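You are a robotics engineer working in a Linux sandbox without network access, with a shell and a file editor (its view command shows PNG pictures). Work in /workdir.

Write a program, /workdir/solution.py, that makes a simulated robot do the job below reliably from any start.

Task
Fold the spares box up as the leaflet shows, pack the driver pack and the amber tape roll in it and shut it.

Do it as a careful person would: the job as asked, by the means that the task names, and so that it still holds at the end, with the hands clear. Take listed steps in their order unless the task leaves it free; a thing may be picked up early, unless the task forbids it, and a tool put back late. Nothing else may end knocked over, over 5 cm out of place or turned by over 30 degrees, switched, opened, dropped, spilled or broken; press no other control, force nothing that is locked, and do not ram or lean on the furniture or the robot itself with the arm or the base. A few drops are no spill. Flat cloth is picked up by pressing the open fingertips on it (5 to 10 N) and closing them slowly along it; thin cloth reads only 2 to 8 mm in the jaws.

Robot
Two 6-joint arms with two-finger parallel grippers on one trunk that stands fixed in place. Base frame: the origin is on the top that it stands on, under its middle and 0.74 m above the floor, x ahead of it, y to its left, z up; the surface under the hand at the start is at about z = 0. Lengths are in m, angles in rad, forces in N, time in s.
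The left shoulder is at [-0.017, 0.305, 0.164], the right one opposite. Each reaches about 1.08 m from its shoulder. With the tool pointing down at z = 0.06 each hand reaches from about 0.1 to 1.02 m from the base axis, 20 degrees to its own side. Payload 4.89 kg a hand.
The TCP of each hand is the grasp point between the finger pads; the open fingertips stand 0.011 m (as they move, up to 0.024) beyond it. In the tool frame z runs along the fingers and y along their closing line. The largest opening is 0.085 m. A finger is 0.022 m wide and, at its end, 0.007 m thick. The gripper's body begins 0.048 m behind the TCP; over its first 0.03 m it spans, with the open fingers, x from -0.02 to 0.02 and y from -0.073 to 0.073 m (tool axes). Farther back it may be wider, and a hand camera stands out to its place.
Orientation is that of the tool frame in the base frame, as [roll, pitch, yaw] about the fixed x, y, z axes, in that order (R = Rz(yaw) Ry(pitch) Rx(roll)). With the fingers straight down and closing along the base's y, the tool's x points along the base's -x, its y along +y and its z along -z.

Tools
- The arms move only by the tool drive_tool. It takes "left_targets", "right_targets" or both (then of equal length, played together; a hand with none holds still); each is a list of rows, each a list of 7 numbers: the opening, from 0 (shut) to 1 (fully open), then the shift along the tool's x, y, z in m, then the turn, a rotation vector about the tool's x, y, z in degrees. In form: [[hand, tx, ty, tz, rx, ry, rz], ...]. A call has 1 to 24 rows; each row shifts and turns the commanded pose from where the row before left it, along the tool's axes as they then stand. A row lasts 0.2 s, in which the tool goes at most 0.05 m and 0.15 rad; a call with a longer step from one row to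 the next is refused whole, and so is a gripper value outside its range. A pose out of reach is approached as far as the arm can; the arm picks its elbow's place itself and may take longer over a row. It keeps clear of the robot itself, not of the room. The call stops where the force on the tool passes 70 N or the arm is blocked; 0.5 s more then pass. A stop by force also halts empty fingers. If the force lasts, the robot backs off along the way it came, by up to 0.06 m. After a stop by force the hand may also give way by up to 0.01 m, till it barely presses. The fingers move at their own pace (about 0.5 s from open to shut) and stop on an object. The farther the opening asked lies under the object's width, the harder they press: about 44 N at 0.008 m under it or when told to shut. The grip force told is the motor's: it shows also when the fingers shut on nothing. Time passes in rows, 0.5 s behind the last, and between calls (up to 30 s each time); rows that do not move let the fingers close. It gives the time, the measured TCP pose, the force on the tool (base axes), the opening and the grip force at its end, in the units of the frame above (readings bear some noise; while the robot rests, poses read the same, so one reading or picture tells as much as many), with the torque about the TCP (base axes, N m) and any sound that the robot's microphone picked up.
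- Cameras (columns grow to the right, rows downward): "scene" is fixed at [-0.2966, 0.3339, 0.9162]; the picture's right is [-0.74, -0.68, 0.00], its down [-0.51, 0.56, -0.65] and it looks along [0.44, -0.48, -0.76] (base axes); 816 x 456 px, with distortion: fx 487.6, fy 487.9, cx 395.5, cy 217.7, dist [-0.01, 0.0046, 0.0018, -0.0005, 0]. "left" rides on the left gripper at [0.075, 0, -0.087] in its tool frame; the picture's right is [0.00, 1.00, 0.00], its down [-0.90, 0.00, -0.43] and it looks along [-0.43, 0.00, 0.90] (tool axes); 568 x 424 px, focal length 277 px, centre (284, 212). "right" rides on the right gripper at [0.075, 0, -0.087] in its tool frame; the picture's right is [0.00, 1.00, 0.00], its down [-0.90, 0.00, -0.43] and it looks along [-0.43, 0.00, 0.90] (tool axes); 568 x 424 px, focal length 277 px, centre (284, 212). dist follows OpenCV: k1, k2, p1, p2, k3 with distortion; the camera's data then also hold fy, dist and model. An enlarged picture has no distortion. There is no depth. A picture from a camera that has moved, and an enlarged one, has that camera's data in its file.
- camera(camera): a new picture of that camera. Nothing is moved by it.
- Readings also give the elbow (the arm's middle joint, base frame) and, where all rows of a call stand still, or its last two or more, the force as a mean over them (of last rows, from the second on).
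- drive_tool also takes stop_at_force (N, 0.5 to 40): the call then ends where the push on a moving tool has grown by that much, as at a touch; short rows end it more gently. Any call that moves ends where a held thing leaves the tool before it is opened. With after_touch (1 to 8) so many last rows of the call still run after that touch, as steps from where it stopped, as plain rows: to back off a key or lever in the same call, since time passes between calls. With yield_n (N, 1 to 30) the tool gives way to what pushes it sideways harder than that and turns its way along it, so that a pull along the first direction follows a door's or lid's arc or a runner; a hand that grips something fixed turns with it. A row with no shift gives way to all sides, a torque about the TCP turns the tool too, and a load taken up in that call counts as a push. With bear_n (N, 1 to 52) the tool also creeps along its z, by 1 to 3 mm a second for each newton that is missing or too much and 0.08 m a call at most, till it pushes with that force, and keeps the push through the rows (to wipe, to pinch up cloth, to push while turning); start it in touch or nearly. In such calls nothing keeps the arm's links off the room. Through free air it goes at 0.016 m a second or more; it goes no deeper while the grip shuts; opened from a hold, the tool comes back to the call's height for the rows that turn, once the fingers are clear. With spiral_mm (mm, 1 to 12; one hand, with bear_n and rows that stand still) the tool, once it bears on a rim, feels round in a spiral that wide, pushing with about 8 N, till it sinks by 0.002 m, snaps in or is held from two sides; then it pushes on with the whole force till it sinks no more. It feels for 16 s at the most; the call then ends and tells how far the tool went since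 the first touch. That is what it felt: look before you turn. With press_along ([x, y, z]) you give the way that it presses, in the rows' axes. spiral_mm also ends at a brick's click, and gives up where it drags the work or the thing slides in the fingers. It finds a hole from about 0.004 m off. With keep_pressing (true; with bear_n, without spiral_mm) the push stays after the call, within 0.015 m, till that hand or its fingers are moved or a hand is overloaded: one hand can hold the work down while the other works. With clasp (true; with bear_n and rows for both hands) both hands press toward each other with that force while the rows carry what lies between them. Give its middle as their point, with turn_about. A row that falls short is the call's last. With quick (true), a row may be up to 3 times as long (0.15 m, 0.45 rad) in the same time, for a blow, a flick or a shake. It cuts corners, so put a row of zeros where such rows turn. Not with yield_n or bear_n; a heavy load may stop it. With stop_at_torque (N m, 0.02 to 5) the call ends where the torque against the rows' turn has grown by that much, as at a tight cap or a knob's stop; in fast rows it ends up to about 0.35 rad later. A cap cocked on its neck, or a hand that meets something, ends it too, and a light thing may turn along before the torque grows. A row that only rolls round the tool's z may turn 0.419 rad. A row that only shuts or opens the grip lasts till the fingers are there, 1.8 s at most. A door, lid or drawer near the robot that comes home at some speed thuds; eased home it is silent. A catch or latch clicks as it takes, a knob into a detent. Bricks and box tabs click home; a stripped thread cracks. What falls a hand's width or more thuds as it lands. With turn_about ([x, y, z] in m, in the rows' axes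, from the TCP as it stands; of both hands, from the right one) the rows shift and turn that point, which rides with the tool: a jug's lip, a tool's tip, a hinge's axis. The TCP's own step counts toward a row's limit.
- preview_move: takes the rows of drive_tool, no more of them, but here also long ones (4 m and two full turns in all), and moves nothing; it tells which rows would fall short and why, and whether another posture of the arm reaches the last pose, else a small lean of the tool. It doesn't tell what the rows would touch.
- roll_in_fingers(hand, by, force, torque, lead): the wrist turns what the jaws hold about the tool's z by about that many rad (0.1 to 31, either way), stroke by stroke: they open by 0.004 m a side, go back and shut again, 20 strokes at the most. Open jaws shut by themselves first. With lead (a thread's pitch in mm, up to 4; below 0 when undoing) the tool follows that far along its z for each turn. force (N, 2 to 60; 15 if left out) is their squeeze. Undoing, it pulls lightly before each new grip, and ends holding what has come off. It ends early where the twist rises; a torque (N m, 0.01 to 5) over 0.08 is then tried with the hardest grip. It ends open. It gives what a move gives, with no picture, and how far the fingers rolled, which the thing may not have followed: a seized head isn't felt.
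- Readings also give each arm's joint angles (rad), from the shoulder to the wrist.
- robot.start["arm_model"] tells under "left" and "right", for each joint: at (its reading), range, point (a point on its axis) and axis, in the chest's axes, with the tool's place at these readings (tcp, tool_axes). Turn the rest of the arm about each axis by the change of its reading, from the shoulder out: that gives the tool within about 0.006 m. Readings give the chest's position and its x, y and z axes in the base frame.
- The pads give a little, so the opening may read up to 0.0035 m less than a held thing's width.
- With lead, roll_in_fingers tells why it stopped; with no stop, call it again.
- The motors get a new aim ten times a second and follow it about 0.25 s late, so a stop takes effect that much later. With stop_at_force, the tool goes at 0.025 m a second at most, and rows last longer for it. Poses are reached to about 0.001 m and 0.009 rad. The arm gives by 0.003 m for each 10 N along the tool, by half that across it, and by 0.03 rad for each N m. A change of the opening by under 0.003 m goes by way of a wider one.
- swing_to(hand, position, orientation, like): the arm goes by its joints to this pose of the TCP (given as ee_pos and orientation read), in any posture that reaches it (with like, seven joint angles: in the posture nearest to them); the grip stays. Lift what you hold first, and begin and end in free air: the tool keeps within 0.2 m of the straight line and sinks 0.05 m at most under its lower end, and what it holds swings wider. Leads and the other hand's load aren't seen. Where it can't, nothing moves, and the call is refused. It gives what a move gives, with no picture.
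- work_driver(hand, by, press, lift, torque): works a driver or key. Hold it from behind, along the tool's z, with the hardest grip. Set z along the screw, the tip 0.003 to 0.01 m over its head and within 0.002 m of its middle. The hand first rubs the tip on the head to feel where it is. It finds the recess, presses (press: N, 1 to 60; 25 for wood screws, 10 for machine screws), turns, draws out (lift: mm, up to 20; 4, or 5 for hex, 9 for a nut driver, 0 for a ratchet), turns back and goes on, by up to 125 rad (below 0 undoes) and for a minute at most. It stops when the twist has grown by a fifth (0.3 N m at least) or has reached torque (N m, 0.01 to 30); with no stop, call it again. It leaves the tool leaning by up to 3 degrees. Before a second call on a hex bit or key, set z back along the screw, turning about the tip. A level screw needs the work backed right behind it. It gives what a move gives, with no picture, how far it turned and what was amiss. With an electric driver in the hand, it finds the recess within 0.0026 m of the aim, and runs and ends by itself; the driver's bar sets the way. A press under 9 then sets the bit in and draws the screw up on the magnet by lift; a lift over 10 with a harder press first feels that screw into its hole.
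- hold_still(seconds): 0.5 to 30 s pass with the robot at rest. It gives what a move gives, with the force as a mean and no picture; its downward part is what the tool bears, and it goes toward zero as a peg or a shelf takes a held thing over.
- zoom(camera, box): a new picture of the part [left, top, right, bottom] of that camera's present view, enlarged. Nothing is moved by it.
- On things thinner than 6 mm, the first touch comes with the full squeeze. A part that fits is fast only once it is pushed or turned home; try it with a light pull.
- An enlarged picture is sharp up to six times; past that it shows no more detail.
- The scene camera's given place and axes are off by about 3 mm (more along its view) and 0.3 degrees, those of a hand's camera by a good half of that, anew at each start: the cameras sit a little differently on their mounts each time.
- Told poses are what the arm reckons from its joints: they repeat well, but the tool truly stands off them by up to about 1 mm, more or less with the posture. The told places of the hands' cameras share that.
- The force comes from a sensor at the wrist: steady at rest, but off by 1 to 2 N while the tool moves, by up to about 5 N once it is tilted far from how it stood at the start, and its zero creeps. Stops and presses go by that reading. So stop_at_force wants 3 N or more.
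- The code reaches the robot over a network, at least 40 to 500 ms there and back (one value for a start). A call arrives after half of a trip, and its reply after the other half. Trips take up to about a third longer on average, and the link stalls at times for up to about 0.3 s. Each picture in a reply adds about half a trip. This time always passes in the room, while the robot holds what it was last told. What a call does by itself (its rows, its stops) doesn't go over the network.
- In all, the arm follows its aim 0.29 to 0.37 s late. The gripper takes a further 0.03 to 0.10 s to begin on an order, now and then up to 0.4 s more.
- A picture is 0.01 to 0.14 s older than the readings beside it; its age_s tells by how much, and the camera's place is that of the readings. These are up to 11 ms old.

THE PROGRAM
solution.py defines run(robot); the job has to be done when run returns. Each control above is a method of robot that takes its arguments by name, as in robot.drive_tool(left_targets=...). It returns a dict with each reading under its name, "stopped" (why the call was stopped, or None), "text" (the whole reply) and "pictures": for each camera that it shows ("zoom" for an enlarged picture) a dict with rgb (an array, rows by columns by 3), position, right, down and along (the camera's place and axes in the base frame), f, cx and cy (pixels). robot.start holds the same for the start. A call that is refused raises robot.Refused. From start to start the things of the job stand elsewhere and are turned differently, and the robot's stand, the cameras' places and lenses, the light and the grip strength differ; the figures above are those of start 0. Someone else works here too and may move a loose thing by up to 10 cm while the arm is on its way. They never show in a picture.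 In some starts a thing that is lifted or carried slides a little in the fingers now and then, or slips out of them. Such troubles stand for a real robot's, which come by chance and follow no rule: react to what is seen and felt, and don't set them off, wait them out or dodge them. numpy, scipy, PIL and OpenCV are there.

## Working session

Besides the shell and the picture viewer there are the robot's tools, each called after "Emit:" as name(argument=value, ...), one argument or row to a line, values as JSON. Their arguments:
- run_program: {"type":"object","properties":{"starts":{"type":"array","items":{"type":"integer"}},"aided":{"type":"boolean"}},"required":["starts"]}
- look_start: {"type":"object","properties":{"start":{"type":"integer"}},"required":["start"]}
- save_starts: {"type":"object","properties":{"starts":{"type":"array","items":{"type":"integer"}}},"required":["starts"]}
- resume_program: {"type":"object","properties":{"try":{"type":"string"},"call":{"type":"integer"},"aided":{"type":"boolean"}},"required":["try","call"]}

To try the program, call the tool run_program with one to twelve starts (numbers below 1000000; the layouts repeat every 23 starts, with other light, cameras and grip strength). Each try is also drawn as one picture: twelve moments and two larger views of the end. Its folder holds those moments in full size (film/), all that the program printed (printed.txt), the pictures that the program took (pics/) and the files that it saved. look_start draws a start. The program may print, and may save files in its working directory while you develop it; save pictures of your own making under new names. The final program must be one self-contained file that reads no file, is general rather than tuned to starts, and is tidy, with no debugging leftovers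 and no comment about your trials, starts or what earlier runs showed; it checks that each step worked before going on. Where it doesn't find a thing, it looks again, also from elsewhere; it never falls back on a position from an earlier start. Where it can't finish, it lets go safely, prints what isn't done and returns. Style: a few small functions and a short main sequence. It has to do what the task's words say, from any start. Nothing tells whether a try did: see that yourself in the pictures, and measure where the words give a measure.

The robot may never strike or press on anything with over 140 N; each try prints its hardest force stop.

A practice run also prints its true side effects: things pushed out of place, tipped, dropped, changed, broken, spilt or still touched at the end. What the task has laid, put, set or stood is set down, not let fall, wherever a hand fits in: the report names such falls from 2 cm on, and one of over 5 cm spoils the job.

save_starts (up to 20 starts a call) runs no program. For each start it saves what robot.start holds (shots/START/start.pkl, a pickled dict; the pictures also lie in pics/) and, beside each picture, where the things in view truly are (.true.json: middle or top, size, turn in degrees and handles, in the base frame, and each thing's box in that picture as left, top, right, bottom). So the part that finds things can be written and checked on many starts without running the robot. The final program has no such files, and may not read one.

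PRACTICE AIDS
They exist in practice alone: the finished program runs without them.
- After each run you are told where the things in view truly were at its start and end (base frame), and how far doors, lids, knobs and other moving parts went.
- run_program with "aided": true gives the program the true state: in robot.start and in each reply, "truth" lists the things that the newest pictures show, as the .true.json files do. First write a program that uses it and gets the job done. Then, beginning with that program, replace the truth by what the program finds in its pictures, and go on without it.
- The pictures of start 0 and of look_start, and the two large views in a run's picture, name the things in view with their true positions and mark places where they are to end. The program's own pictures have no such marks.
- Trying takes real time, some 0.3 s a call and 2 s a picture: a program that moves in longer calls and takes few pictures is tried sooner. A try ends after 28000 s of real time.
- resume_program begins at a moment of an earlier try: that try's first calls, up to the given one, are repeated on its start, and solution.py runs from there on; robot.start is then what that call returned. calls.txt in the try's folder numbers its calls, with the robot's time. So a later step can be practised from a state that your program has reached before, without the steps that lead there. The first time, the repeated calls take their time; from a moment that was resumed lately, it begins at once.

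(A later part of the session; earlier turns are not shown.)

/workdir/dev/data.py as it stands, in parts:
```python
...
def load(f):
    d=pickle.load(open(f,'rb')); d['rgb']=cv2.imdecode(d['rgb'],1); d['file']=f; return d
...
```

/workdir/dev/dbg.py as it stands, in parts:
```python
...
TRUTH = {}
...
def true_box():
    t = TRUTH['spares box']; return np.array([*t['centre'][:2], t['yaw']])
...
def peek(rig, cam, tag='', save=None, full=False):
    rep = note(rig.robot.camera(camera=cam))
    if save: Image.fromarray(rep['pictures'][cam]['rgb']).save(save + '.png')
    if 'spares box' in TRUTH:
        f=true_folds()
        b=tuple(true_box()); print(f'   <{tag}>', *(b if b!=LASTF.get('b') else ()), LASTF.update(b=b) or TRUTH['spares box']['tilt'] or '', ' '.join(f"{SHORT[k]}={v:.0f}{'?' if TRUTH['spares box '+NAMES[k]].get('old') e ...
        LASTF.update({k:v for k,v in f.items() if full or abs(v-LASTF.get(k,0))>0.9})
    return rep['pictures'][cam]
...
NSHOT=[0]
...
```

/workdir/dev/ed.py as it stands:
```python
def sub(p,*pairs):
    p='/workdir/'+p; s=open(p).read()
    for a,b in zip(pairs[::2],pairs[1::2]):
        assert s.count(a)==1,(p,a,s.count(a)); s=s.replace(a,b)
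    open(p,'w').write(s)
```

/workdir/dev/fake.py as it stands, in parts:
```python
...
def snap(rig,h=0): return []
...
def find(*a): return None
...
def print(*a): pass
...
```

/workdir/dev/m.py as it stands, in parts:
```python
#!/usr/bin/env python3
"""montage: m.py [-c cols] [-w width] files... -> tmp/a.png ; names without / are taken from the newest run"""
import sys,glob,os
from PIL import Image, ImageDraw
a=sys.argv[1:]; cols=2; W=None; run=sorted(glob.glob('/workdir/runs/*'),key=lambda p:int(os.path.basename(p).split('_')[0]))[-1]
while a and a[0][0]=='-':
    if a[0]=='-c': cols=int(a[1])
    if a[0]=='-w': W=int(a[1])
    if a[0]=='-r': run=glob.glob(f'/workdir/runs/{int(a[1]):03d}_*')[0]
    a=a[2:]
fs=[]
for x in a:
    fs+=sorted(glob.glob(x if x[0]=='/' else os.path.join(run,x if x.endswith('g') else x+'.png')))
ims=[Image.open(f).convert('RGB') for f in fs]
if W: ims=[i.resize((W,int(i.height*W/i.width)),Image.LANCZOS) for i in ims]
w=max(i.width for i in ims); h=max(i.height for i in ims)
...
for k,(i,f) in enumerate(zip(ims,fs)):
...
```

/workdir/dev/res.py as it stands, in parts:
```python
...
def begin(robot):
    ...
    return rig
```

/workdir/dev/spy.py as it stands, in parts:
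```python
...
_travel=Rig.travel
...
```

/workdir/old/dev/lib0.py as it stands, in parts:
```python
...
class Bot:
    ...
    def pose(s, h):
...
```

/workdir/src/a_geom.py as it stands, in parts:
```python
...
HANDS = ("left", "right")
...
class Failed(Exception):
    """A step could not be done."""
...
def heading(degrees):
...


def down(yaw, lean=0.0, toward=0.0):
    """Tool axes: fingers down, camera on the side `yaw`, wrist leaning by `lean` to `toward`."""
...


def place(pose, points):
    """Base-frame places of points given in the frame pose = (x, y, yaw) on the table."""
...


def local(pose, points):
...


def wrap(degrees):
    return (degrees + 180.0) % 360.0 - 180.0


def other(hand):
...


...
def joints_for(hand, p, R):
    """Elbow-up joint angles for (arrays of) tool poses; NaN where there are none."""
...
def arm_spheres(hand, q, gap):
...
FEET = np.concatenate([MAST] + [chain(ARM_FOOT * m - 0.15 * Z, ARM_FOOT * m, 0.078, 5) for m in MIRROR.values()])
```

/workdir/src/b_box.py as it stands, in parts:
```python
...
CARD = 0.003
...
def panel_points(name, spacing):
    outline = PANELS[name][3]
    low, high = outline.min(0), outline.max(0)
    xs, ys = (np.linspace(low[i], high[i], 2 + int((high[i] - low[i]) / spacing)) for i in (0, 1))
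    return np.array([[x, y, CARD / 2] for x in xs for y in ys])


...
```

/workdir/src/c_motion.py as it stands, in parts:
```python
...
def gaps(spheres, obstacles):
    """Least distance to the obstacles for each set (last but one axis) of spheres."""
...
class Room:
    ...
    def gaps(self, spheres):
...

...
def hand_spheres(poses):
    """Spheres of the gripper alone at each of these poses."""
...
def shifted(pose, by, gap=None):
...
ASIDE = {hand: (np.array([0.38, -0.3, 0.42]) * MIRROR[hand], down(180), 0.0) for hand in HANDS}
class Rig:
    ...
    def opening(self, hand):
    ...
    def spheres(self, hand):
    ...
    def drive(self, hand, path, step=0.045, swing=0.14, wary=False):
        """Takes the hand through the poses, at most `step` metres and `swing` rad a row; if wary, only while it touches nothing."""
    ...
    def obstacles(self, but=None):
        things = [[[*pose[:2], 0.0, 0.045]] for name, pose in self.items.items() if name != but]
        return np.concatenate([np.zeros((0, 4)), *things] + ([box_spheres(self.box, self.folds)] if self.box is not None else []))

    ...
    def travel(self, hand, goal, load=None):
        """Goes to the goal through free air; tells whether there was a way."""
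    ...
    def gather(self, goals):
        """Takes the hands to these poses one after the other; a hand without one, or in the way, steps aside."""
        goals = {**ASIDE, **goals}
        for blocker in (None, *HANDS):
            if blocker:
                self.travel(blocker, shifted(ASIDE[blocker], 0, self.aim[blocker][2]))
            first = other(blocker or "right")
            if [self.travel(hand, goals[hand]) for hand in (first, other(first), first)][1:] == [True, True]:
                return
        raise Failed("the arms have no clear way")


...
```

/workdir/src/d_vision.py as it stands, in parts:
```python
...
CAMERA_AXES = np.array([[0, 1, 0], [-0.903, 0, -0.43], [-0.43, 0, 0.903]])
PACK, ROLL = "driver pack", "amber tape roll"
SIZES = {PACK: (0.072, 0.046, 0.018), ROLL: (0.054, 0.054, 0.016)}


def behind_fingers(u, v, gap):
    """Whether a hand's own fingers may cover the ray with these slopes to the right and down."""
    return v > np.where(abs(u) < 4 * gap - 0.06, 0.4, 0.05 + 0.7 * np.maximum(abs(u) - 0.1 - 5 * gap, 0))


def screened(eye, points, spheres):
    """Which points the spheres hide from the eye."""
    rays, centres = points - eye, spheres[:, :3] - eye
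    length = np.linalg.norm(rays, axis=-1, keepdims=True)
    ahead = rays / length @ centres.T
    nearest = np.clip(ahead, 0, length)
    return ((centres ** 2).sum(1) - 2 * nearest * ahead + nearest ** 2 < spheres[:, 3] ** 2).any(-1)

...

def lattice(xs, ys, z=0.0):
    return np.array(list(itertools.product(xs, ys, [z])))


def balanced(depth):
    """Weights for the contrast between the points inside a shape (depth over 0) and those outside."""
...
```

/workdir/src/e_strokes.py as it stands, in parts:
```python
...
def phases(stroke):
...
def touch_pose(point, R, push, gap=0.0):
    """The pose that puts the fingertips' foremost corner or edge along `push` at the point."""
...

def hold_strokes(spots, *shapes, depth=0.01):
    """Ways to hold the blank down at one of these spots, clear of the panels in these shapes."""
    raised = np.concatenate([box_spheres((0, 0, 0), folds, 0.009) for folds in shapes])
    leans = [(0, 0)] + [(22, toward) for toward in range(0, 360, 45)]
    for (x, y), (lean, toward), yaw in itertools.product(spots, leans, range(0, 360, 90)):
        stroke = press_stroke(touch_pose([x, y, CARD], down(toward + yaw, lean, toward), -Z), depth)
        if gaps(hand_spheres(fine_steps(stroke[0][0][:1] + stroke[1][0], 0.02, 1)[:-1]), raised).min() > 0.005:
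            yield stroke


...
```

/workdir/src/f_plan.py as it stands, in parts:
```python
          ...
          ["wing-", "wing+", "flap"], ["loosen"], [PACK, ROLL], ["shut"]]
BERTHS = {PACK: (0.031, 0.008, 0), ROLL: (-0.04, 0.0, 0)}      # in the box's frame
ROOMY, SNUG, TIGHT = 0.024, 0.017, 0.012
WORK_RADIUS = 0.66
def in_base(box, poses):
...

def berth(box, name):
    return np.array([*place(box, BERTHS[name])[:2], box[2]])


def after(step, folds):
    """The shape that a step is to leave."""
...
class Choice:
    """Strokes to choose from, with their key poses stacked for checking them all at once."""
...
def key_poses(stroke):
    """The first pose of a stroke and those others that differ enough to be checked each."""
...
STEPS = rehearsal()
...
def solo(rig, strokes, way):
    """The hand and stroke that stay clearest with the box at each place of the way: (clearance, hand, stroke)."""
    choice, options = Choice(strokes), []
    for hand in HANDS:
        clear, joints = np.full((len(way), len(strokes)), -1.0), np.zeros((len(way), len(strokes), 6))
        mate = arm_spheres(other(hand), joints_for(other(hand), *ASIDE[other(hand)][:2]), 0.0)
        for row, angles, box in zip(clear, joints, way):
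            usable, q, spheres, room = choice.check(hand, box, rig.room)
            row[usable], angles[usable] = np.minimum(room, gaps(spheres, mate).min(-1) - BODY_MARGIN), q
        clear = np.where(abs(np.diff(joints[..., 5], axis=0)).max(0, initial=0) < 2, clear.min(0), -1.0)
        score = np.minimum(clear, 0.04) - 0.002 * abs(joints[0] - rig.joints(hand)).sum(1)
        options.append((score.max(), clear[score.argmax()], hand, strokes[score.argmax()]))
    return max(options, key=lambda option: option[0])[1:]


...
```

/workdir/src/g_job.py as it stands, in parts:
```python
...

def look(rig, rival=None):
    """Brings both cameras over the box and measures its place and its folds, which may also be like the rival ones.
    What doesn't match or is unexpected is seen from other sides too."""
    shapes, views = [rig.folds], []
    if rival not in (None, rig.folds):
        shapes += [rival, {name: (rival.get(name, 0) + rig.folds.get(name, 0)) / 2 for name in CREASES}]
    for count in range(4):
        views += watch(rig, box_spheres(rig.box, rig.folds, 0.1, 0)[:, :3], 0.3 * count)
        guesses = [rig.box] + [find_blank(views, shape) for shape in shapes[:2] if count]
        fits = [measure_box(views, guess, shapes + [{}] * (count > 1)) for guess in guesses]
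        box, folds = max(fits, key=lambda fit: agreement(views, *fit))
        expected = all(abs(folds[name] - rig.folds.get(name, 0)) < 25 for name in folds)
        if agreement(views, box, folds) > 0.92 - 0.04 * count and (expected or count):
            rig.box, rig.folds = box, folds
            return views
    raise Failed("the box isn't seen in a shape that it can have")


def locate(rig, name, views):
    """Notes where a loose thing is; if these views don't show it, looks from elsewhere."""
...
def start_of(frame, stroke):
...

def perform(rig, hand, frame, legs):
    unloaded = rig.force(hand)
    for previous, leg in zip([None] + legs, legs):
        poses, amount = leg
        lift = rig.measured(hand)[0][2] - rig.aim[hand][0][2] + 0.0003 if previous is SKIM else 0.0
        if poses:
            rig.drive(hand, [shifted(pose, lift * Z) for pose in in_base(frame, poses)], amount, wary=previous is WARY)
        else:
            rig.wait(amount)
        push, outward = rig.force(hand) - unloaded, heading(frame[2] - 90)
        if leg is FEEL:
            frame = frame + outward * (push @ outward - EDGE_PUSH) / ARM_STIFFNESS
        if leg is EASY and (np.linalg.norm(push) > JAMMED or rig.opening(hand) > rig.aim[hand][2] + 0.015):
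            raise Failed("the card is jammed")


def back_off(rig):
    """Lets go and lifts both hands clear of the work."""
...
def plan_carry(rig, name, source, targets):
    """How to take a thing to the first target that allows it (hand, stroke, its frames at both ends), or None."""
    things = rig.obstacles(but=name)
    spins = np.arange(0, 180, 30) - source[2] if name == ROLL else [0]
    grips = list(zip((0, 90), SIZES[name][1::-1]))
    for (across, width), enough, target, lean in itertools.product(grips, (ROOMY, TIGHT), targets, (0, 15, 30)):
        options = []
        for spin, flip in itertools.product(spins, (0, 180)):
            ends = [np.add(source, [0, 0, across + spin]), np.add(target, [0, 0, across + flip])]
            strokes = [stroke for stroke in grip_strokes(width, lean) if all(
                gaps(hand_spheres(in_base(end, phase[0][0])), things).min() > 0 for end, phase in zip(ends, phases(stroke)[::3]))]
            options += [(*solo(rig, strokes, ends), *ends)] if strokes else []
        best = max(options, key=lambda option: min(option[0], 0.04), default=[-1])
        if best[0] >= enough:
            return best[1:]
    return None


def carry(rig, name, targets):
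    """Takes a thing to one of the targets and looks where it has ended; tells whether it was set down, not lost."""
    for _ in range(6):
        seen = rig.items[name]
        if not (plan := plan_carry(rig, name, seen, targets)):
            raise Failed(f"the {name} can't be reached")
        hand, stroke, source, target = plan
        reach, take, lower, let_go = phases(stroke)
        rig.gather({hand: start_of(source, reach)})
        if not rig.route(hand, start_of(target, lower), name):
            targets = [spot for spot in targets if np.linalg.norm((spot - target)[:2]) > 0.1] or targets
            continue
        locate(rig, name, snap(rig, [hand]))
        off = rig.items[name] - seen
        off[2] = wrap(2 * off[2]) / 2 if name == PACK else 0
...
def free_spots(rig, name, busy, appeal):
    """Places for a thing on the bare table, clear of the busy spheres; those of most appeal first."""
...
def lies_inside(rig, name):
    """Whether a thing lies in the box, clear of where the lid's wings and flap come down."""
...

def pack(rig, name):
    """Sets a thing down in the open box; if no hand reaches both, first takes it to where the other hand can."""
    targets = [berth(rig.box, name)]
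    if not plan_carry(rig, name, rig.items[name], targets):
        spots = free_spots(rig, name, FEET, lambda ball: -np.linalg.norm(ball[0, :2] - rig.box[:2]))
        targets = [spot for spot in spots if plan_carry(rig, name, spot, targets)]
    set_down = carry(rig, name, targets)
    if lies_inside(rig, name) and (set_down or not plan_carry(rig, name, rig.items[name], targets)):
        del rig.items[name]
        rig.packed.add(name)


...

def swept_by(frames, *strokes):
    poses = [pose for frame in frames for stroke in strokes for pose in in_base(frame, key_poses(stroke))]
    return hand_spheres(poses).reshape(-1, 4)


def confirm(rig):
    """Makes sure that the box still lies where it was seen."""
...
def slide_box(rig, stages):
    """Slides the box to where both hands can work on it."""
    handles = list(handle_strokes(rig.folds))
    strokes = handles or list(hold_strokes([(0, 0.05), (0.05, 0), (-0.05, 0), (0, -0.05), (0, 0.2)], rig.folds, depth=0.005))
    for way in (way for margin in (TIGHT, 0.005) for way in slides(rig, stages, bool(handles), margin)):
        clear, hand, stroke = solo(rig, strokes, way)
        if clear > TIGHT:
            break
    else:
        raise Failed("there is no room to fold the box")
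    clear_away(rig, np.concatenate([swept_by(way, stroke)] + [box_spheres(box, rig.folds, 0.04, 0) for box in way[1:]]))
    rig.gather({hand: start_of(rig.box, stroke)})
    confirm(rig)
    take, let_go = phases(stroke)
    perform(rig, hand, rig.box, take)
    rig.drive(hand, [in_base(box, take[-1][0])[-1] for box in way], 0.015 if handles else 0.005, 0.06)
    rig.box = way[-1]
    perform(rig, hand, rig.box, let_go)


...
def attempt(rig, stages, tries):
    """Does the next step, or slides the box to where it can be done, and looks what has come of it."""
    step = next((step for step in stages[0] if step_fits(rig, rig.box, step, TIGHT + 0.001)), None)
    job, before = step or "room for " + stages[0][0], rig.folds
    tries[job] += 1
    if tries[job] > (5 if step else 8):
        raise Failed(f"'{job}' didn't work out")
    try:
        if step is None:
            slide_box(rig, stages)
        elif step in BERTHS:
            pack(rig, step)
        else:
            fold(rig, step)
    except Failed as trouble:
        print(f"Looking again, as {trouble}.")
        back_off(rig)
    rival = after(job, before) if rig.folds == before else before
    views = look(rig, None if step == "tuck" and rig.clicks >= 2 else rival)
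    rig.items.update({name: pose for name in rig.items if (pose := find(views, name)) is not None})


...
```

```bash
cd /workdir/dev; python3 - <<'E'
from ed import sub
sub('src/c_motion.py','''        goals = {**ASIDE, **goals}
        for blocker in (None, *HANDS):
            if blocker:
                self.travel(blocker, shifted(ASIDE[blocker], 0, self.aim[blocker][2]))
            first = other(blocker or "right")
            if [self.travel(hand, goals[hand]) for hand in (first, other(first), first)][1:] == [True, True]:
                return
''','''        goals = {**ASIDE, **goals}
        ends = {hand: arm_spheres(hand, joints_for(hand, p, R), gap) for hand, (p, R, gap) in goals.items()}
        for blocker in (None, *HANDS):
            if blocker:
                self.travel(blocker, shifted(ASIDE[blocker], 0, self.aim[blocker][2]))
            free, first = max((gaps(ends[hand], self.spheres(other(hand))), hand) for hand in HANDS)
            if free > 0.03 and all([self.travel(hand, goals[hand]) for hand in (first, other(first), first)][1:]):
                return
''')
sub('src/g_job.py','def look(rig, rival=None):','def look(rig, rival=None, whim=0.0):','[:, :3], 0.3 * count)','[:, :3], whim + 0.3 * count)',
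'''rig.clicks >= 2 else rival)''','''rig.clicks >= 2 else rival, 0.2 * (tries[job] > 1))''')
E
grep -c "would me" ../runs/*/log.txt | grep -v ":0"; cat > lf.py <<'E'
import pickle,glob,sys
for d in sorted(glob.glob(f'/workdir/runs/{sys.argv[1]}_*')):
    last={}; out=[]
    for f in sorted(glob.glob(d+'/p[0-9]*.pkl')):
        p=pickle.load(open(f,'rb'))
        for n in ('box leaflet','motor carton'):
            t=p['truth'].get(n)
            if t and not t.get('old'):
                v=(*t['centre'],t['yaw'])
                if n in last and last[n][0]!=v: out.append((n,last[n],v,p['tag'],f[-7:-4]))
                last[n]=v,f[-7:-4]
    if out: print(d[-11:],*out)
E
python3 lf.py 107; python3 lf.py 09[78]
```

```text
../runs/010_start7/log.txt:2
../runs/028_start4/log.txt:1
../runs/034_start4/log.txt:6
../runs/053_start4/log.txt:1
../runs/071_start8/log.txt:1
../runs/098_start18/log.txt:1
../runs/098_start39/log.txt:5
../runs/106_start39/log.txt:4
../runs/107_start28/log.txt:5
107_start60 ('box leaflet', ((0.492, 0.183, 0.133, -99.0), '005'), (0.493, 0.184, 0.133, -99.0), 'wing-', '057')
098_start28 ('box leaflet', ((0.42, -0.084, 0.133, -80.0), '063'), (0.425, -0.082, 0.133, -81.0), 'tuck', '064') ('box leaflet', ((0.425, -0.082, 0.133, -81.0), '064'), (0.474, -0.065, 0.133, -92.0), 'tuck', '068')
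```

```bash
cd /workdir; for k in 50 53 60 61 65; do echo "## $k"; grep -B5 "^  lost" runs/107_start$k/log.txt | grep -v "^#\|<t=" | cut -c1-150; python3 -c "
import pickle;r=pickle.load(open('runs/107_start$k/p011.pkl','rb'))['reading'];print(r['left_grasp_force'],r['right_grasp_force'])"; done; grep -c "^  lost" runs/09[78]*/log.txt | tr '\n' ' '
```

```text
## 50
   <plan> left [ 0.     0.184 30.   ] [  0.35    0.    179.675] lean 15
   <plan> left [ 0.     0.184 30.   ] [  0.35    0.    179.675] lean 15
   <roll p74> [ 0.004  0.18  17.8  ] 0.8,0.6,-32.2
   <roll p75> [ 0.034  0.27  20.8  ] 0.0,2.8,-25.2
  lost
--
   <plan> left [ 0.035  0.268 60.   ] [  0.35    0.    179.675] lean 30
   <roll p78> [0.034 0.268 6.   ] -1.4,1.4,-40.0
    ! t=900 left stopped in row 17 (left hand): the held thing left the tool; the comma heard: thud [0.181  0.0543 0.1223]
  carried True 0.0
   <roll p79> [0.118 0.108 5.2  ] -6.4,-6.9,84.2
  lost
29.2 28.9
## 53
   <plan> left [  0.562   0.382 158.8  ] [  0.62   0.34 158.8 ] lean 0
   <pack p62> [  0.58   0.4  213.  ] 0.9,-0.5,3.0
   <plan> left [  0.58   0.4  213.  ] [  0.62   0.34 158.8 ] lean 0
   <pack p63> [ 0.581  0.404 30.4  ] -2.0,-3.5,0.4
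   <pack p64> [  0.508   0.394 209.8  ] -2.5,-4.3,-0.2
  lost
--
   <plan> left [ 0.339  0.424 30.4  ] [  0.335   0.205 318.715] lean 0
   <pack p91> [ 0.337  0.421 30.2  ] -1.5,-2.6,0.2
    ! t=1053 left stopped in row 13 (left hand): the held thing left the tool; the comma heard: thud [0.3538 0.2814 0.1334]
  carried True 0.0
   <pack p92> [  0.359   0.344 186.2  ] -6.0,-5.0,6.2
  lost
25.1 27.2
## 60
   <plan> left [ 0.32   0.509 77.4  ] [ 0.352 -0.119 44.961] lean 0
   <pack p72> [0.309 0.519 1.6  ] 2.3,-1.7,9.6
   <plan> left [0.309 0.519 1.6  ] [  0.352  -0.119 224.961] lean 0
   <pack p73> [ 0.31  0.52 -2.  ] 3.1,-0.6,6.0
   <pack p74> [ 0.311  0.518 -2.8  ] 4.2,-2.7,1.2
  lost
19.2 19.5
## 61
   <plan> left [ 0.052  0.279 90.   ] [  0.335   0.002 125.709] lean 30
   <plan> left [ 0.052  0.279 90.   ] [  0.335   0.002 125.709] lean 30
   <roll p72> [ 0.052  0.274 14.   ] 1.3,-1.5,55.0
   <roll p73> [0.054 0.276 9.   ] -0.0,0.0,52.0
  lost
29.7 29.7
## 65
   <plan> left [  0.551   0.396 165.8  ] [  0.32   0.44 165.8 ] lean 15
   <pack p46> [ 0.564  0.416 64.   ] -3.1,-4.9,1.0
   <plan> left [ 0.564  0.416 64.   ] [  0.32   0.44 165.8 ] lean 15
   <pack p47> [ 0.564  0.419 62.6  ] -0.4,-3.6,-0.4
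   <pack p48> [ 0.634  0.354 62.4  ] 3.2,-4.0,-0.6
  lost
22.4 21.9
runs/097_start1/log.txt:0 runs/097_start10/log.txt:0 runs/097_start11/log.txt:0 runs/097_start12/log.txt:1 runs/097_start17/log.txt:0 runs/097_start18/log.txt:0 runs/097_start24/log.txt:1 runs/097_start3/log.txt:1 runs/097_start6/log.txt:0 runs/097_start8/log.txt:0 runs/098_start1/log.txt:0 runs/098_start18/log.txt:0 runs/098_start23/log.txt:0 runs/098_start28/log.txt:0 runs/098_start32/log.txt:0 runs/098_start36/log.txt:0 runs/098_start39/log.txt:0 runs/098_start44/log.txt:0 
```

```bash
cd /workdir/dev; python3 - <<'E'
from ed import sub
sub('src/g_job.py','''    rig.items.update({name: pose for name in rig.items if (pose := find(views, name)) is not None})
''','''    for name, known in rig.items.items():
        if (pose := find(views, name)) is not None and np.linalg.norm((pose - known)[:2]) > 0.03:
            rig.items[name] = pose
''')
E
cd ..; for k in 12 24 3; do grep -B4 "^  lost" runs/097_start$k/log.txt | grep -v "^#\|<t=" | cut -c1-150; done; dev/at 98 39 "carry driver" 2 >/dev/null; cat > dev/t2.py <<'E'

def tell(rig,name,tag):
    t=TRUTH[name]; print('  TRUE',tag,name[-4:],np.round(1000*local(true_box(),t['centre'])),'yaw',round(wrap(t['yaw']-true_box()[2])),'tilt',t['tilt'],'old' if t.get('old') else '')
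def drop(rig,name,rng):
    spot=[(0.086,rng.uniform(-.05,.05)),(-0.086,rng.uniform(-.05,.05)),(rng.uniform(-.05,.05),-0.078),(rng.uniform(-.05,.05),-0.078)][rng.integers(4)]+rng.uniform(-.025,.025,2)
    target=np.r_[place(rig.box,[*spot,0])[:2],rig.box[2]]; print('DROP',name,np.round(1000*spot))
    hand,stroke,source,goal=plan_carry(rig,name,rig.items[name],[berth(rig.box,name)]); reach,take,lower,let_go=phases(stroke)
    rig.gather({hand:start_of(source,reach)}); perform(rig,hand,source,reach+take)
    if rig.opening(hand)>0.03:
        target[2]=goal[2]+rng.uniform(-20,20); p=shifted(start_of(target,lower),rng.uniform(0,0.03)*Z); _travel(rig,hand,p,name); rig.drive(hand,[shifted(p,0,0.07)]*2); rig.items[name]=target
    back_off(rig); rig.drive(hand,[shifted(rig.aim[hand],0,0.0)]); peek(rig,hand,save=f'd{NSHOT[0]}'); tell(rig,name,'fell')
    locate(rig,name,snap(rig,[hand]))
def _run(robot):
    rig=begin(robot); rng=np.random.default_rng(SEED)
    for name in (PACK,ROLL):
        for k in range(4):
            if name in rig.packed: rig.packed.remove(name); rig.items[name]=berth(rig.box,name)
            try: drop(rig,name,rng)
            except Failed as e: print('dropfail',e); back_off(rig)
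            tries=collections.Counter()
            try:
                while name not in rig.packed: attempt(rig,[[name]],tries); tell(rig,name,'now')
            except Failed as e: print('GAVE UP',e); break
SEED=1
E
dev/b spy state res t2
```

```text
   <plan> left [0.287 0.263 0.   ] [ 0.48  0.46 11.6 ] lean 0
   <roll p26> [ 0.286  0.263 15.4  ] -1.0,0.1,10.4
   <roll p27> [ 0.259  0.278 12.2  ] -1.0,0.2,3.2
  lost
   <plan> right [ 0.117 -0.647 90.   ] [ 0.142 -0.104 -8.977] lean 15
   <roll p96> [ 0.114 -0.65   2.   ] -1.3,-0.5,-24.0
   <roll p97> [ 0.097 -0.615  9.   ] -0.6,-0.8,-28.0
  lost
   <pack p20> [ 0.312  0.152 60.8  ] 0.1,-2.2,-0.2
   <plan> left [ 0.312  0.152 60.8  ] [  0.32   0.42 249.2 ] lean 15
   <pack p21> [ 0.311  0.152 61.6  ] -0.4,-1.4,0.6
   <pack p22> [ 0.354  0.241 60.6  ] 1.0,-1.7,-0.4
  lost
```

Emit:
resume_program(
  try="098_start39",
  call=390,
  aided=true,
)

```text
start 39: the program ran to its end; ended at 1421 s after 280 calls; force stops 0; side effects: box tape was dropped, not set down; amber tape roll was let fall 9 cm into its place; picture: runs/108_start39/film.png
truly, at the start (base frame, m): spares box middle [0.175, -0.055, 0.002], turned -178.0 degrees; driver pack middle [0.136, 0.26, 0.009], turned 115.0 degrees; spares box inside top [0.175, -0.057, 0.003], turned -178.0 degrees; amber tape roll middle [0.246, 0.208, 0.008], turned 70.0 degrees; box leaflet middle [0.527, -0.122, 0.133], turned -91.0 degrees; spares box left side middle [0.287, -0.052, 0.002], turned to 0.0 degrees (shut 90.0, open 0.0); spares box left back ear middle [0.289, -0.159, 0.002], turned to 0.0 degrees (shut 90.0, open 0.0); spares box left front ear middle [0.284, 0.055, 0.002], turned to -0.0 degrees (shut 90.0, open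 0.0); spares box left lid wing middle [0.282, -0.265, 0.002], turned to 0.0 degrees (shut 90.0, open 0.0); clogged hot end middle [0.38, 1.02, 0.06], turned -90.0 degrees; spares box back wall middle [0.178, -0.163, 0.002], turned to -0.0 degrees (shut 90.0, open 0.0); spares box front wall middle [0.172, 0.052, 0.002], turned to -0.0 degrees (shut 90.0, open 0.0); spares box wall top middle [0.171, 0.081, 0.002], turned to -0.0 degrees (shut 90.0, open 0.0); spares box inner wall middle [0.17, 0.109, 0.002], turned to -0.0 degrees (shut 90.0, open 0.0); new hot end middle [0.38, 1.06, 0.06], turned -90.0 degrees; spares box lid middle [0.18, -0.265, 0.002], turned to 0.0 degrees (shut 90.0, open 0.0)
truly, at the end (base frame, m): spares box middle [0.278, 0.044, 0.002], turned 164.0 degrees; driver pack middle [0.241, 0.043, 0.012], turned 164.0 degrees; spares box inside top [0.277, 0.042, 0.003], turned 164.0 degrees; amber tape roll middle [0.298, 0.01, 0.011], turned 105.0 degrees; spares box wall top middle [0.299, 0.119, 0.053], turned to 89.8 degrees (shut 90.0, open 0.0); spares box inner wall middle [0.298, 0.115, 0.027], turned to 89.4 degrees (shut 90.0, open 0.0); spares box left front ear middle [0.355, 0.103, 0.027], turned to 89.6 degrees (shut 90.0, open 0.0); spares box right lid wing middle [0.145, -0.136, 0.036], turned to 99.5 degrees (shut 90.0, open 0.0); spares box front wall middle [0.3, 0.122, 0.027], turned to 89.4 degrees (shut 90.0, open 0.0); spares box right back ear middle [0.2, -0.016, 0.027], turned to 88.7 degrees (shut 90.0, open 0.0); spares box left side middle [0.361, 0.02, 0.027], turned to 89.2 degrees (shut 90.0, open 0.0); spares box lid middle [0.221, -0.157, 0.017], turned to -2.2 degrees (shut 90.0, open 0.0); spares box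 back wall middle [0.248, -0.059, 0.005], turned to 8.1 degrees (shut 90.0, open 0.0); spares box lid flap middle [0.198, -0.235, 0.045], turned to 67.9 degrees (shut 90.0, open 0.0); spares box left back ear middle [0.312, -0.05, 0.027], turned to 85.1 degrees (shut 90.0, open 0.0); spares box left lid wing middle [0.299, -0.18, 0.037], turned to 90.0 degrees (shut 90.0, open 0.0)
truly, parts that move: spares box left side turns from 90 (shut) to 0 (open) degrees: 0 at the start, 0 to 89.3 on the way, 89.2 at the end; spares box left back ear turns from 90 (shut) to 0 (open) degrees: 0 at the start, 0 to 88.4 on the way, 85.1 at the end; spares box left front ear turns from 90 (shut) to 0 (open) degrees: -0 at the start, -0 to 89.6 on the way, 89.6 at the end; spares box left lid wing turns from 90 (shut) to 0 (open) degrees: 0 at the start, 0 to 90 on the way, 90 at the end; spares box back wall turns from 90 (shut) to 0 (open) degrees: -0 at the start, -0 to 8.1 on the way, 8.1 at the end; spares box front wall turns from 90 (shut) to 0 (open) degrees: -0 at the start, -0 to 89.4 on the way, 89.4 at the end; spares box wall top turns from 90 (shut) to 0 (open) degrees: -0 at the start, -0 to 89.9 on the way, 89.8 at the end; spares box inner wall turns from 90 (shut) to 0 (open) degrees: -0 at the start, -0 to 89.4 on the way, 89.4 at the end
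```

```bash
cd /workdir; grep -v "<t=\|<plan\|^#\|Looking\|<>" runs/108_start39/log.txt | cut -c1-140 | uniq; python3 dev/m.py -c 4 -w 400 $(ls runs/108_start39/d*.png runs/108_start39/*/d[0-9]*.png 2>/dev/null)
```

```text
DROP driver pack [82. 18.]
    ! t=911 right stopped in row 6 (right hand): the force on the tool changed by as muc [0.261  0.4375 0.0341]
dropfail the right arm was held up (stopped in row 6 (right hand): the force on the tool changed by as much as was asked; the commanded pose
    ! t=914 right  right hand out of reach, approached as far as the arm can: row 11 (row 11: the arm would m 
   <pack p0> [  0.204   0.43  115.   ] -0.9,0.4,1.0
  FAILED in carry : the driver pack can't be reached
    ! t=920 right  right hand out of reach, approached as far as the arm can: row 4 (row 4: the arm would mee 
  TRUE now pack [ 187. -350.    9.] yaw -50 tilt 0 
   <pack p3> [  0.206   0.432 105.2  ] 0.1,-2.2,-8.8
   <pack p4> [  0.206   0.434 105.4  ] 1.9,-3.0,-8.6
   <pack p5> [  0.424   0.199 122.   ] 1.7,-1.1,0.0
  TRUE now pack [ -88. -190.    9.] yaw 138 tilt 0 
   <pack p8> [  0.425   0.199 -56.   ] 2.2,-0.2,2.0
   <pack p9> [  0.254   0.038 -17.6  ] 3.4,-4.1,0.4
  TRUE now pack [34. 10. 12.] yaw 178 tilt 0 
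DROP driver pack [-84.  -4.]
  TRUE fell pack [-15.  15.  12.] yaw 8 tilt 180 
   <pack p13> [  0.299   0.024 173.8  ] -2.1,0.7,1.8
   <pack p14> [  0.301   0.021 171.4  ] -4.5,3.4,-0.6
   <pack p15> [  0.256   0.042 -16.4  ] -5.1,-0.4,-0.4
  TRUE now pack [35.  8. 12.] yaw 0 tilt 180 
DROP driver pack [  3. -89.]
  TRUE fell pack [   7. -127.    9.] yaw -2 tilt 0 
   <pack p19> [  0.316   0.166 163.   ] -0.3,-2.2,1.0
   <pack p20> [  0.315   0.166 162.6  ] 0.6,-1.9,0.6
   <pack p21> [  0.339   0.2   163.4  ] 1.5,-1.6,0.4
  TRUE now pack [  -7. -166.    9.] yaw -1 tilt 0 
   <pack p24> [  0.339   0.2   -16.8  ] 1.5,-1.6,0.2
   <pack p25> [  0.257   0.039 163.4  ] -1.9,-0.6,0.4
  TRUE now pack [30. 10. 12.] yaw -1 tilt 0 
DROP driver pack [-103.   46.]
  TRUE fell pack [-112.   50.   35.] yaw 0 tilt 55 
   <pack p29> [ 0.386 -0.041 74.2  ] -5.6,1.5,-89.8
   <pack p30> [ 0.386 -0.04  70.6  ] -5.4,0.5,86.6
   <pack p31> [  0.321   0.204 -10.8  ] -1.0,-0.2,3.2
  TRUE now pack [   4. -165.    9.] yaw 2 tilt 0 
   <pack p34> [  0.323   0.205 165.8  ] -2.7,-1.7,-0.2
   <pack p35> [  0.243   0.044 -16.   ] -1.6,-1.5,0.0
  TRUE now pack [35. 11. 12.] yaw 0 tilt 0 
DROP amber tape roll [-85.  26.]
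  TRUE fell roll [-29.  27.  11.] yaw -59 tilt 180 
   <roll p39> [ 0.298  0.008 11.2  ] -1.9,0.5,86.2
   <roll p40> [ 0.3    0.009 11.6  ] -1.5,-1.7,86.6
    ! t=1292 left stopped in row 6 (left hand): the force on the tool changed by as much [0.3002 0.0083 0.0319]
  FAILED in carry : the left arm was held up (stopped in row 6 (left hand): the 
  TRUE now roll [-29.  27.  11.] yaw -59 tilt 180 
   <roll p43> [0.298 0.002 5.8  ] -7.7,2.1,80.8
    ! t=1321 right stopped in row 6 (right hand): the force on the tool changed by as muc [0.2977 0.0022 0.0313]
  FAILED in carry : the right arm was held up (stopped in row 6 (right hand): th
  TRUE now roll [-29.  27.  11.] yaw -59 tilt 180 
   <roll p46> [0.3   0.009 0.   ] -1.5,-1.7,75.0
    ! t=1350 left stopped in row 6 (left hand): the force on the tool changed by as much [0.3004 0.0084 0.0317]
  FAILED in carry : the left arm was held up (stopped in row 6 (left hand): the 
  TRUE now roll [-29.  27.  11.] yaw -59 tilt 180 
   <roll p49> [ 0.298  0.01  12.8  ] 0.0,-0.0,87.8
    ! t=1384 right stopped in row 6 (right hand): the force on the tool changed by as muc [0.2978 0.0107 0.0309]
  FAILED in carry : the right arm was held up (stopped in row 6 (right hand): th
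  TRUE now roll [-29.  27.  11.] yaw -59 tilt 180 
   <roll p52> [ 0.298  0.01  12.2  ] 0.0,-0.0,87.2
    ! t=1409 right stopped in row 6 (right hand): the force on the tool changed by as muc [0.2982 0.0101 0.0317]
  FAILED in carry : the right arm was held up (stopped in row 6 (right hand): th
  TRUE now roll [-29.  27.  11.] yaw -59 tilt 180 
GAVE UP 'amber tape roll' didn't work out
end t 1420.6 cpu 33Traceback (most recent call last):
  File "/workdir/dev/m.py", line 16, in <module>
    w=max(i.width for i in ims); h=max(i.height for i in ims)
ValueError: max() iterable argument is empty
```

```bash
cd /workdir/dev; python3 - <<'E'
from ed import sub
sub('src/d_vision.py','''PACK, ROLL = "driver pack", "amber tape roll"
SIZES = {PACK: (0.072, 0.046, 0.018), ROLL: (0.054, 0.054, 0.016)}
''','')
sub('src/f_plan.py','''BERTHS = {PACK: (0.031, 0.008, 0), ROLL: (-0.04, 0.0, 0)}      # in the box's frame
''','','''def berth(box, name):
    return np.array([*place(box, BERTHS[name])[:2], box[2]])


''','')
open('/workdir/src/b_box.py','a').write('''

PACK, ROLL = "driver pack", "amber tape roll"
SIZES = {PACK: (0.072, 0.046, 0.018), ROLL: (0.054, 0.054, 0.016)}
BERTHS = {PACK: (0.031, 0.008, 0), ROLL: (-0.04, 0.0, 0)}      # where they go in the box


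def berth(box, name):
    return np.array([*place(box, BERTHS[name])[:2], box[2]])


def thing_spheres(name, pose):
    """The room over a loose thing that fingers which come down beside it must keep out of."""
    points = place(pose, lattice(*(np.linspace(-1, 1, 4) * (size / 2 - 0.01) for size in SIZES[name][:2]), 0.03))
    return np.c_[points, np.full(len(points), 0.01)]
''')
sub('src/d_vision.py','''def lattice(xs, ys, z=0.0):
    return np.array(list(itertools.product(xs, ys, [z])))


''','')
sub('src/a_geom.py','''def wrap(degrees):''','''def lattice(xs, ys, z=0.0):
    return np.array(list(itertools.product(xs, ys, [z])))


def wrap(degrees):''')
sub('src/b_box.py','''    xs, ys = (np.linspace(low[i], high[i], 2 + int((high[i] - low[i]) / spacing)) for i in (0, 1))
    return np.array([[x, y, CARD / 2] for x in xs for y in ys])
''','''    return lattice(*(np.linspace(low[i], high[i], 2 + int((high[i] - low[i]) / spacing)) for i in (0, 1)), CARD / 2)
''')
sub('src/c_motion.py','''        things = [[[*pose[:2], 0.0, 0.045]] for name, pose in self.items.items() if name != but]
''','''        places = {**self.items, **{name: berth(self.box, name) for name in self.packed}}
        things = [thing_spheres(name, pose) for name, pose in places.items() if name != but]
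''')
sub('src/e_strokes.py','def hold_strokes(spots, *shapes, depth=0.01):','def hold_strokes(spots, *shapes, depth=0.01, height=CARD):','touch_pose([x, y, CARD], down(toward','touch_pose([x, y, height], down(toward')
sub('src/g_job.py','''def carry(rig, name, targets):
''','''def tow(rig, hand, stroke, way, step):
    """Takes hold by the stroke at the way's first place and lets go at its last."""
    take, let_go = phases(stroke)
    perform(rig, hand, way[0], take)
    rig.drive(hand, [in_base(frame, take[-1][0])[-1] for frame in way], step, 0.06)
    perform(rig, hand, way[-1], let_go)


def draw_out(rig, name):
    """Draws a thing that the jaws can't get round a little way into the open, under the shut fingers."""
    here, things = rig.items[name], np.r_[FEET, rig.obstacles(but=name)]
    spots = [here + reach * heading(a) for reach in (0.02, 0.04) for a in range(0, 360, 30)]
    around = np.array([thing_spheres(name, spot) for spot in spots])
    way = [here, spots[np.minimum(gaps(around, things), rig.room.gaps(around)).argmax()]]
    strokes = [stroke for stroke in hold_strokes([(0, 0)], {}, depth=0.003, height=SIZES[name][2])
               if gaps(swept_by(way, stroke), things) > 0]
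    clear, hand, stroke = solo(rig, strokes, way)
    if clear < TIGHT:
        raise Failed(f"the {name} can't be reached")
    rig.gather({hand: start_of(here, stroke)})
    tow(rig, hand, stroke, way, 0.005)
    locate(rig, name, snap(rig, [hand]))


def carry(rig, name, targets):
''','''            raise Failed(f"the {name} can't be reached")
        hand, stroke, source, target = plan''','''            draw_out(rig, name)
            return False
        hand, stroke, source, target = plan''',
'''            options += [(*solo(rig, strokes, ends), *ends)] if strokes else []
        best = max(options, key=lambda option: min(option[0], 0.04), default=[-1])
''','''            options.append((*solo(rig, strokes, ends), *ends))
        best = max(options, key=lambda option: min(option[0], 0.04))
''',
'''    take, let_go = phases(stroke)
    perform(rig, hand, rig.box, take)
    rig.drive(hand, [in_base(box, take[-1][0])[-1] for box in way], 0.015 if handles else 0.005, 0.06)
    rig.box = way[-1]
    perform(rig, hand, rig.box, let_go)
''','''    tow(rig, hand, stroke, way, 0.015 if handles else 0.005)
    rig.box = way[-1]
''',
'''def swept_by(frames, *strokes):
    poses = [pose for frame in frames for stroke in strokes for pose in in_base(frame, key_poses(stroke))]
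    return hand_spheres(poses).reshape(-1, 4)


''','',
'''def perform(rig''','''def swept_by(frames, stroke):
    return hand_spheres([pose for frame in frames for pose in in_base(frame, key_poses(stroke))]).reshape(-1, 4)


def perform(rig''',
'''def pack(rig, name):
    """Sets a thing down in the open box; if no hand reaches both, first takes it to where the other hand can."""
    targets = [berth(rig.box, name)]
    if not plan_carry(rig, name, rig.items[name], targets):
        spots = free_spots(rig, name, FEET, lambda ball: -np.linalg.norm(ball[0, :2] - rig.box[:2]))
        targets = [spot for spot in spots if plan_carry(rig, name, spot, targets)]
    set_down = carry(rig, name, targets)
    if lies_inside(rig, name) and (set_down or not plan_carry(rig, name, rig.items[name], targets)):
        del rig.items[name]
        rig.packed.add(name)
''','''def pack(rig, name, choosy):
    """Sets a thing down in the open box, if need be by way of a place between; if choosy, also one that has fallen in."""
    targets = [berth(rig.box, name)]
    if choosy or not lies_inside(rig, name):
        if not plan_carry(rig, name, rig.items[name], targets):
            spots = free_spots(rig, name, FEET, lambda ball: -np.linalg.norm(ball[0, :2] - rig.box[:2]))
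            targets = [spot for spot in spots if plan_carry(rig, name, spot, targets)]
        if not (carry(rig, name, targets) and lies_inside(rig, name)):
            return
    del rig.items[name]
    rig.packed.add(name)
''','''    if tries[job] > (5 if step else 8):''','''    if tries[job] > (5 if step in STEPS else 9):''','pack(rig, step)','pack(rig, step, tries[job] < 6)')
sub('src/f_plan.py','''    choice, options = Choice(strokes), []
    for hand in HANDS:''','''    choice, options = Choice(strokes), [(-9.0, -1.0, None, None)]
    for hand in HANDS if strokes else ():''')
E
cd ..; sed -i 's/for k in range(4):/for k in range(5):/; s/^SEED=.*/SEED=2/; s/rng.uniform(0,0.03)\*Z/rng.uniform(0,0.02)*Z/' dev/t2.py; dev/at 107 48 "carry driver"; dev/b spy state res t2; ls runs/108_start39/ | grep -v pkl
```

```text
357 761.8 s camera carry driver pack [  0.279   0.057 188.566] {'side-': 90, 'side+': 90, 'front ear-': 90, 'front ear+': 90, 'back ear-': 88, 'back ear+': 90, 'front': 90, 'rim': 90, 'inner': 89, 'wing-': 91, 'wing+': 94, 'flap': 67, 'back': 6}
calls.txt
d12.png
d18.png
d28.png
d38.png
film
film.png
log.txt
pics
printed.txt
solution.py
```

```bash
cd /workdir && ls && ls dev src && cat dev/t2.py && cat dev/b && cat dev/res.py && wc -l src/*.py
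```

```text
__pycache__
dev
old
pics
runs
shots
solution.py
src
start0
tmp
dev:
at
b
c1.py
data.py
dbg.py
ed.py
fake.py
l
lay.py
lf.py
m.py
p1.py
pv.py
q.py
real.py
res.py
room.py
rp.py
s
s1.py
simplan.py
spy.py
st.py
state.py
stub.py
t1.py
t2.py
t3.py
tk.py
v1.py
v2.py
v3.py
v4.py
v5.py
zy.py
zz.py

src:
a_geom.py
b_box.py
c_motion.py
d_vision.py
e_strokes.py
f_plan.py
g_job.py

def tell(rig,name,tag):
    t=TRUTH[name]; print('  TRUE',tag,name[-4:],np.round(1000*local(true_box(),t['centre'])),'yaw',round(wrap(t['yaw']-true_box()[2])),'tilt',t['tilt'],'old' if t.get('old') else '')
def drop(rig,name,rng):
    spot=[(0.086,rng.uniform(-.05,.05)),(-0.086,rng.uniform(-.05,.05)),(rng.uniform(-.05,.05),-0.078),(rng.uniform(-.05,.05),-0.078)][rng.integers(4)]+rng.uniform(-.025,.025,2)
    target=np.r_[place(rig.box,[*spot,0])[:2],rig.box[2]]; print('DROP',name,np.round(1000*spot))
    hand,stroke,source,goal=plan_carry(rig,name,rig.items[name],[berth(rig.box,name)]); reach,take,lower,let_go=phases(stroke)
    rig.gather({hand:start_of(source,reach)}); perform(rig,hand,source,reach+take)
    if rig.opening(hand)>0.03:
        target[2]=goal[2]+rng.uniform(-20,20); p=shifted(start_of(target,lower),rng.uniform(0,0.02)*Z); _travel(rig,hand,p,name); rig.drive(hand,[shifted(p,0,0.07)]*2); rig.items[name]=target
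    back_off(rig); rig.drive(hand,[shifted(rig.aim[hand],0,0.0)]); peek(rig,hand,save=f'd{NSHOT[0]}'); tell(rig,name,'fell')
    locate(rig,name,snap(rig,[hand]))
def _run(robot):
    rig=begin(robot); rng=np.random.default_rng(SEED)
    for name in (PACK,ROLL):
        for k in range(5):
            if name in rig.packed: rig.packed.remove(name); rig.items[name]=berth(rig.box,name)
            try: drop(rig,name,rng)
            except Failed as e: print('dropfail',e); back_off(rig)
            tries=collections.Counter()
            try:
                while name not in rig.packed: attempt(rig,[[name]],tries); tell(rig,name,'now')
            except Failed as e: print('GAVE UP',e); break
SEED=2
#!/bin/bash
cd /workdir; cat src/*.py dev/dbg.py $(for x in "$@"; do echo dev/$x.py; done) > solution.py; python3 -m py_compile solution.py

# ---- resume helper: state from an earlier run's files
VERB=[0]
_drive=Rig.drive; _perform=perform; INSIDE=[0]
def perform(*a):
    INSIDE[0]=1
    try: _perform(*a)
    finally: INSIDE[0]=0
def drive(rig,hand,poses,*a,**k):
    if not (VERB[0] and INSIDE[0]): return _drive(rig,hand,poses,*a,**k)
    for i in range(0,len(poses),SPLIT):
        _drive(rig,hand,poses[i:i+SPLIT],*a,**k); show(rig,hand[0]+str(VERB[0]),[hand]); peek(rig,hand,save=f'v{VERB[0]:02d}'); VERB[0]+=1
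Rig.drive=drive
SPLIT=99
def begin(robot):
    rig=Rig(robot); state=pickle.loads(__import__('zlib').decompress(STATE))
    rig.room.__dict__.update(state['room']); rig.box,rig.folds,rig.offsets,rig.items=state['box'],state['folds'],state['offsets'],state['items']
    rig.room.bare_around=np.float64(rig.room.bare_around); rig.room.to_edge=np.float64(rig.room.to_edge); rig.room.to_clutter=np.float64(rig.room.to_clutter)
    rig.aim={h:shifted(a,0,0.0) for h,a in rig.aim.items()}; rig.clicks=2*(rig.folds.get('front',0)>85)
    return rig
  148 src/a_geom.py
   82 src/b_box.py
  255 src/c_motion.py
  264 src/d_vision.py
  226 src/e_strokes.py
  239 src/f_plan.py
  319 src/g_job.py
 1533 total
```

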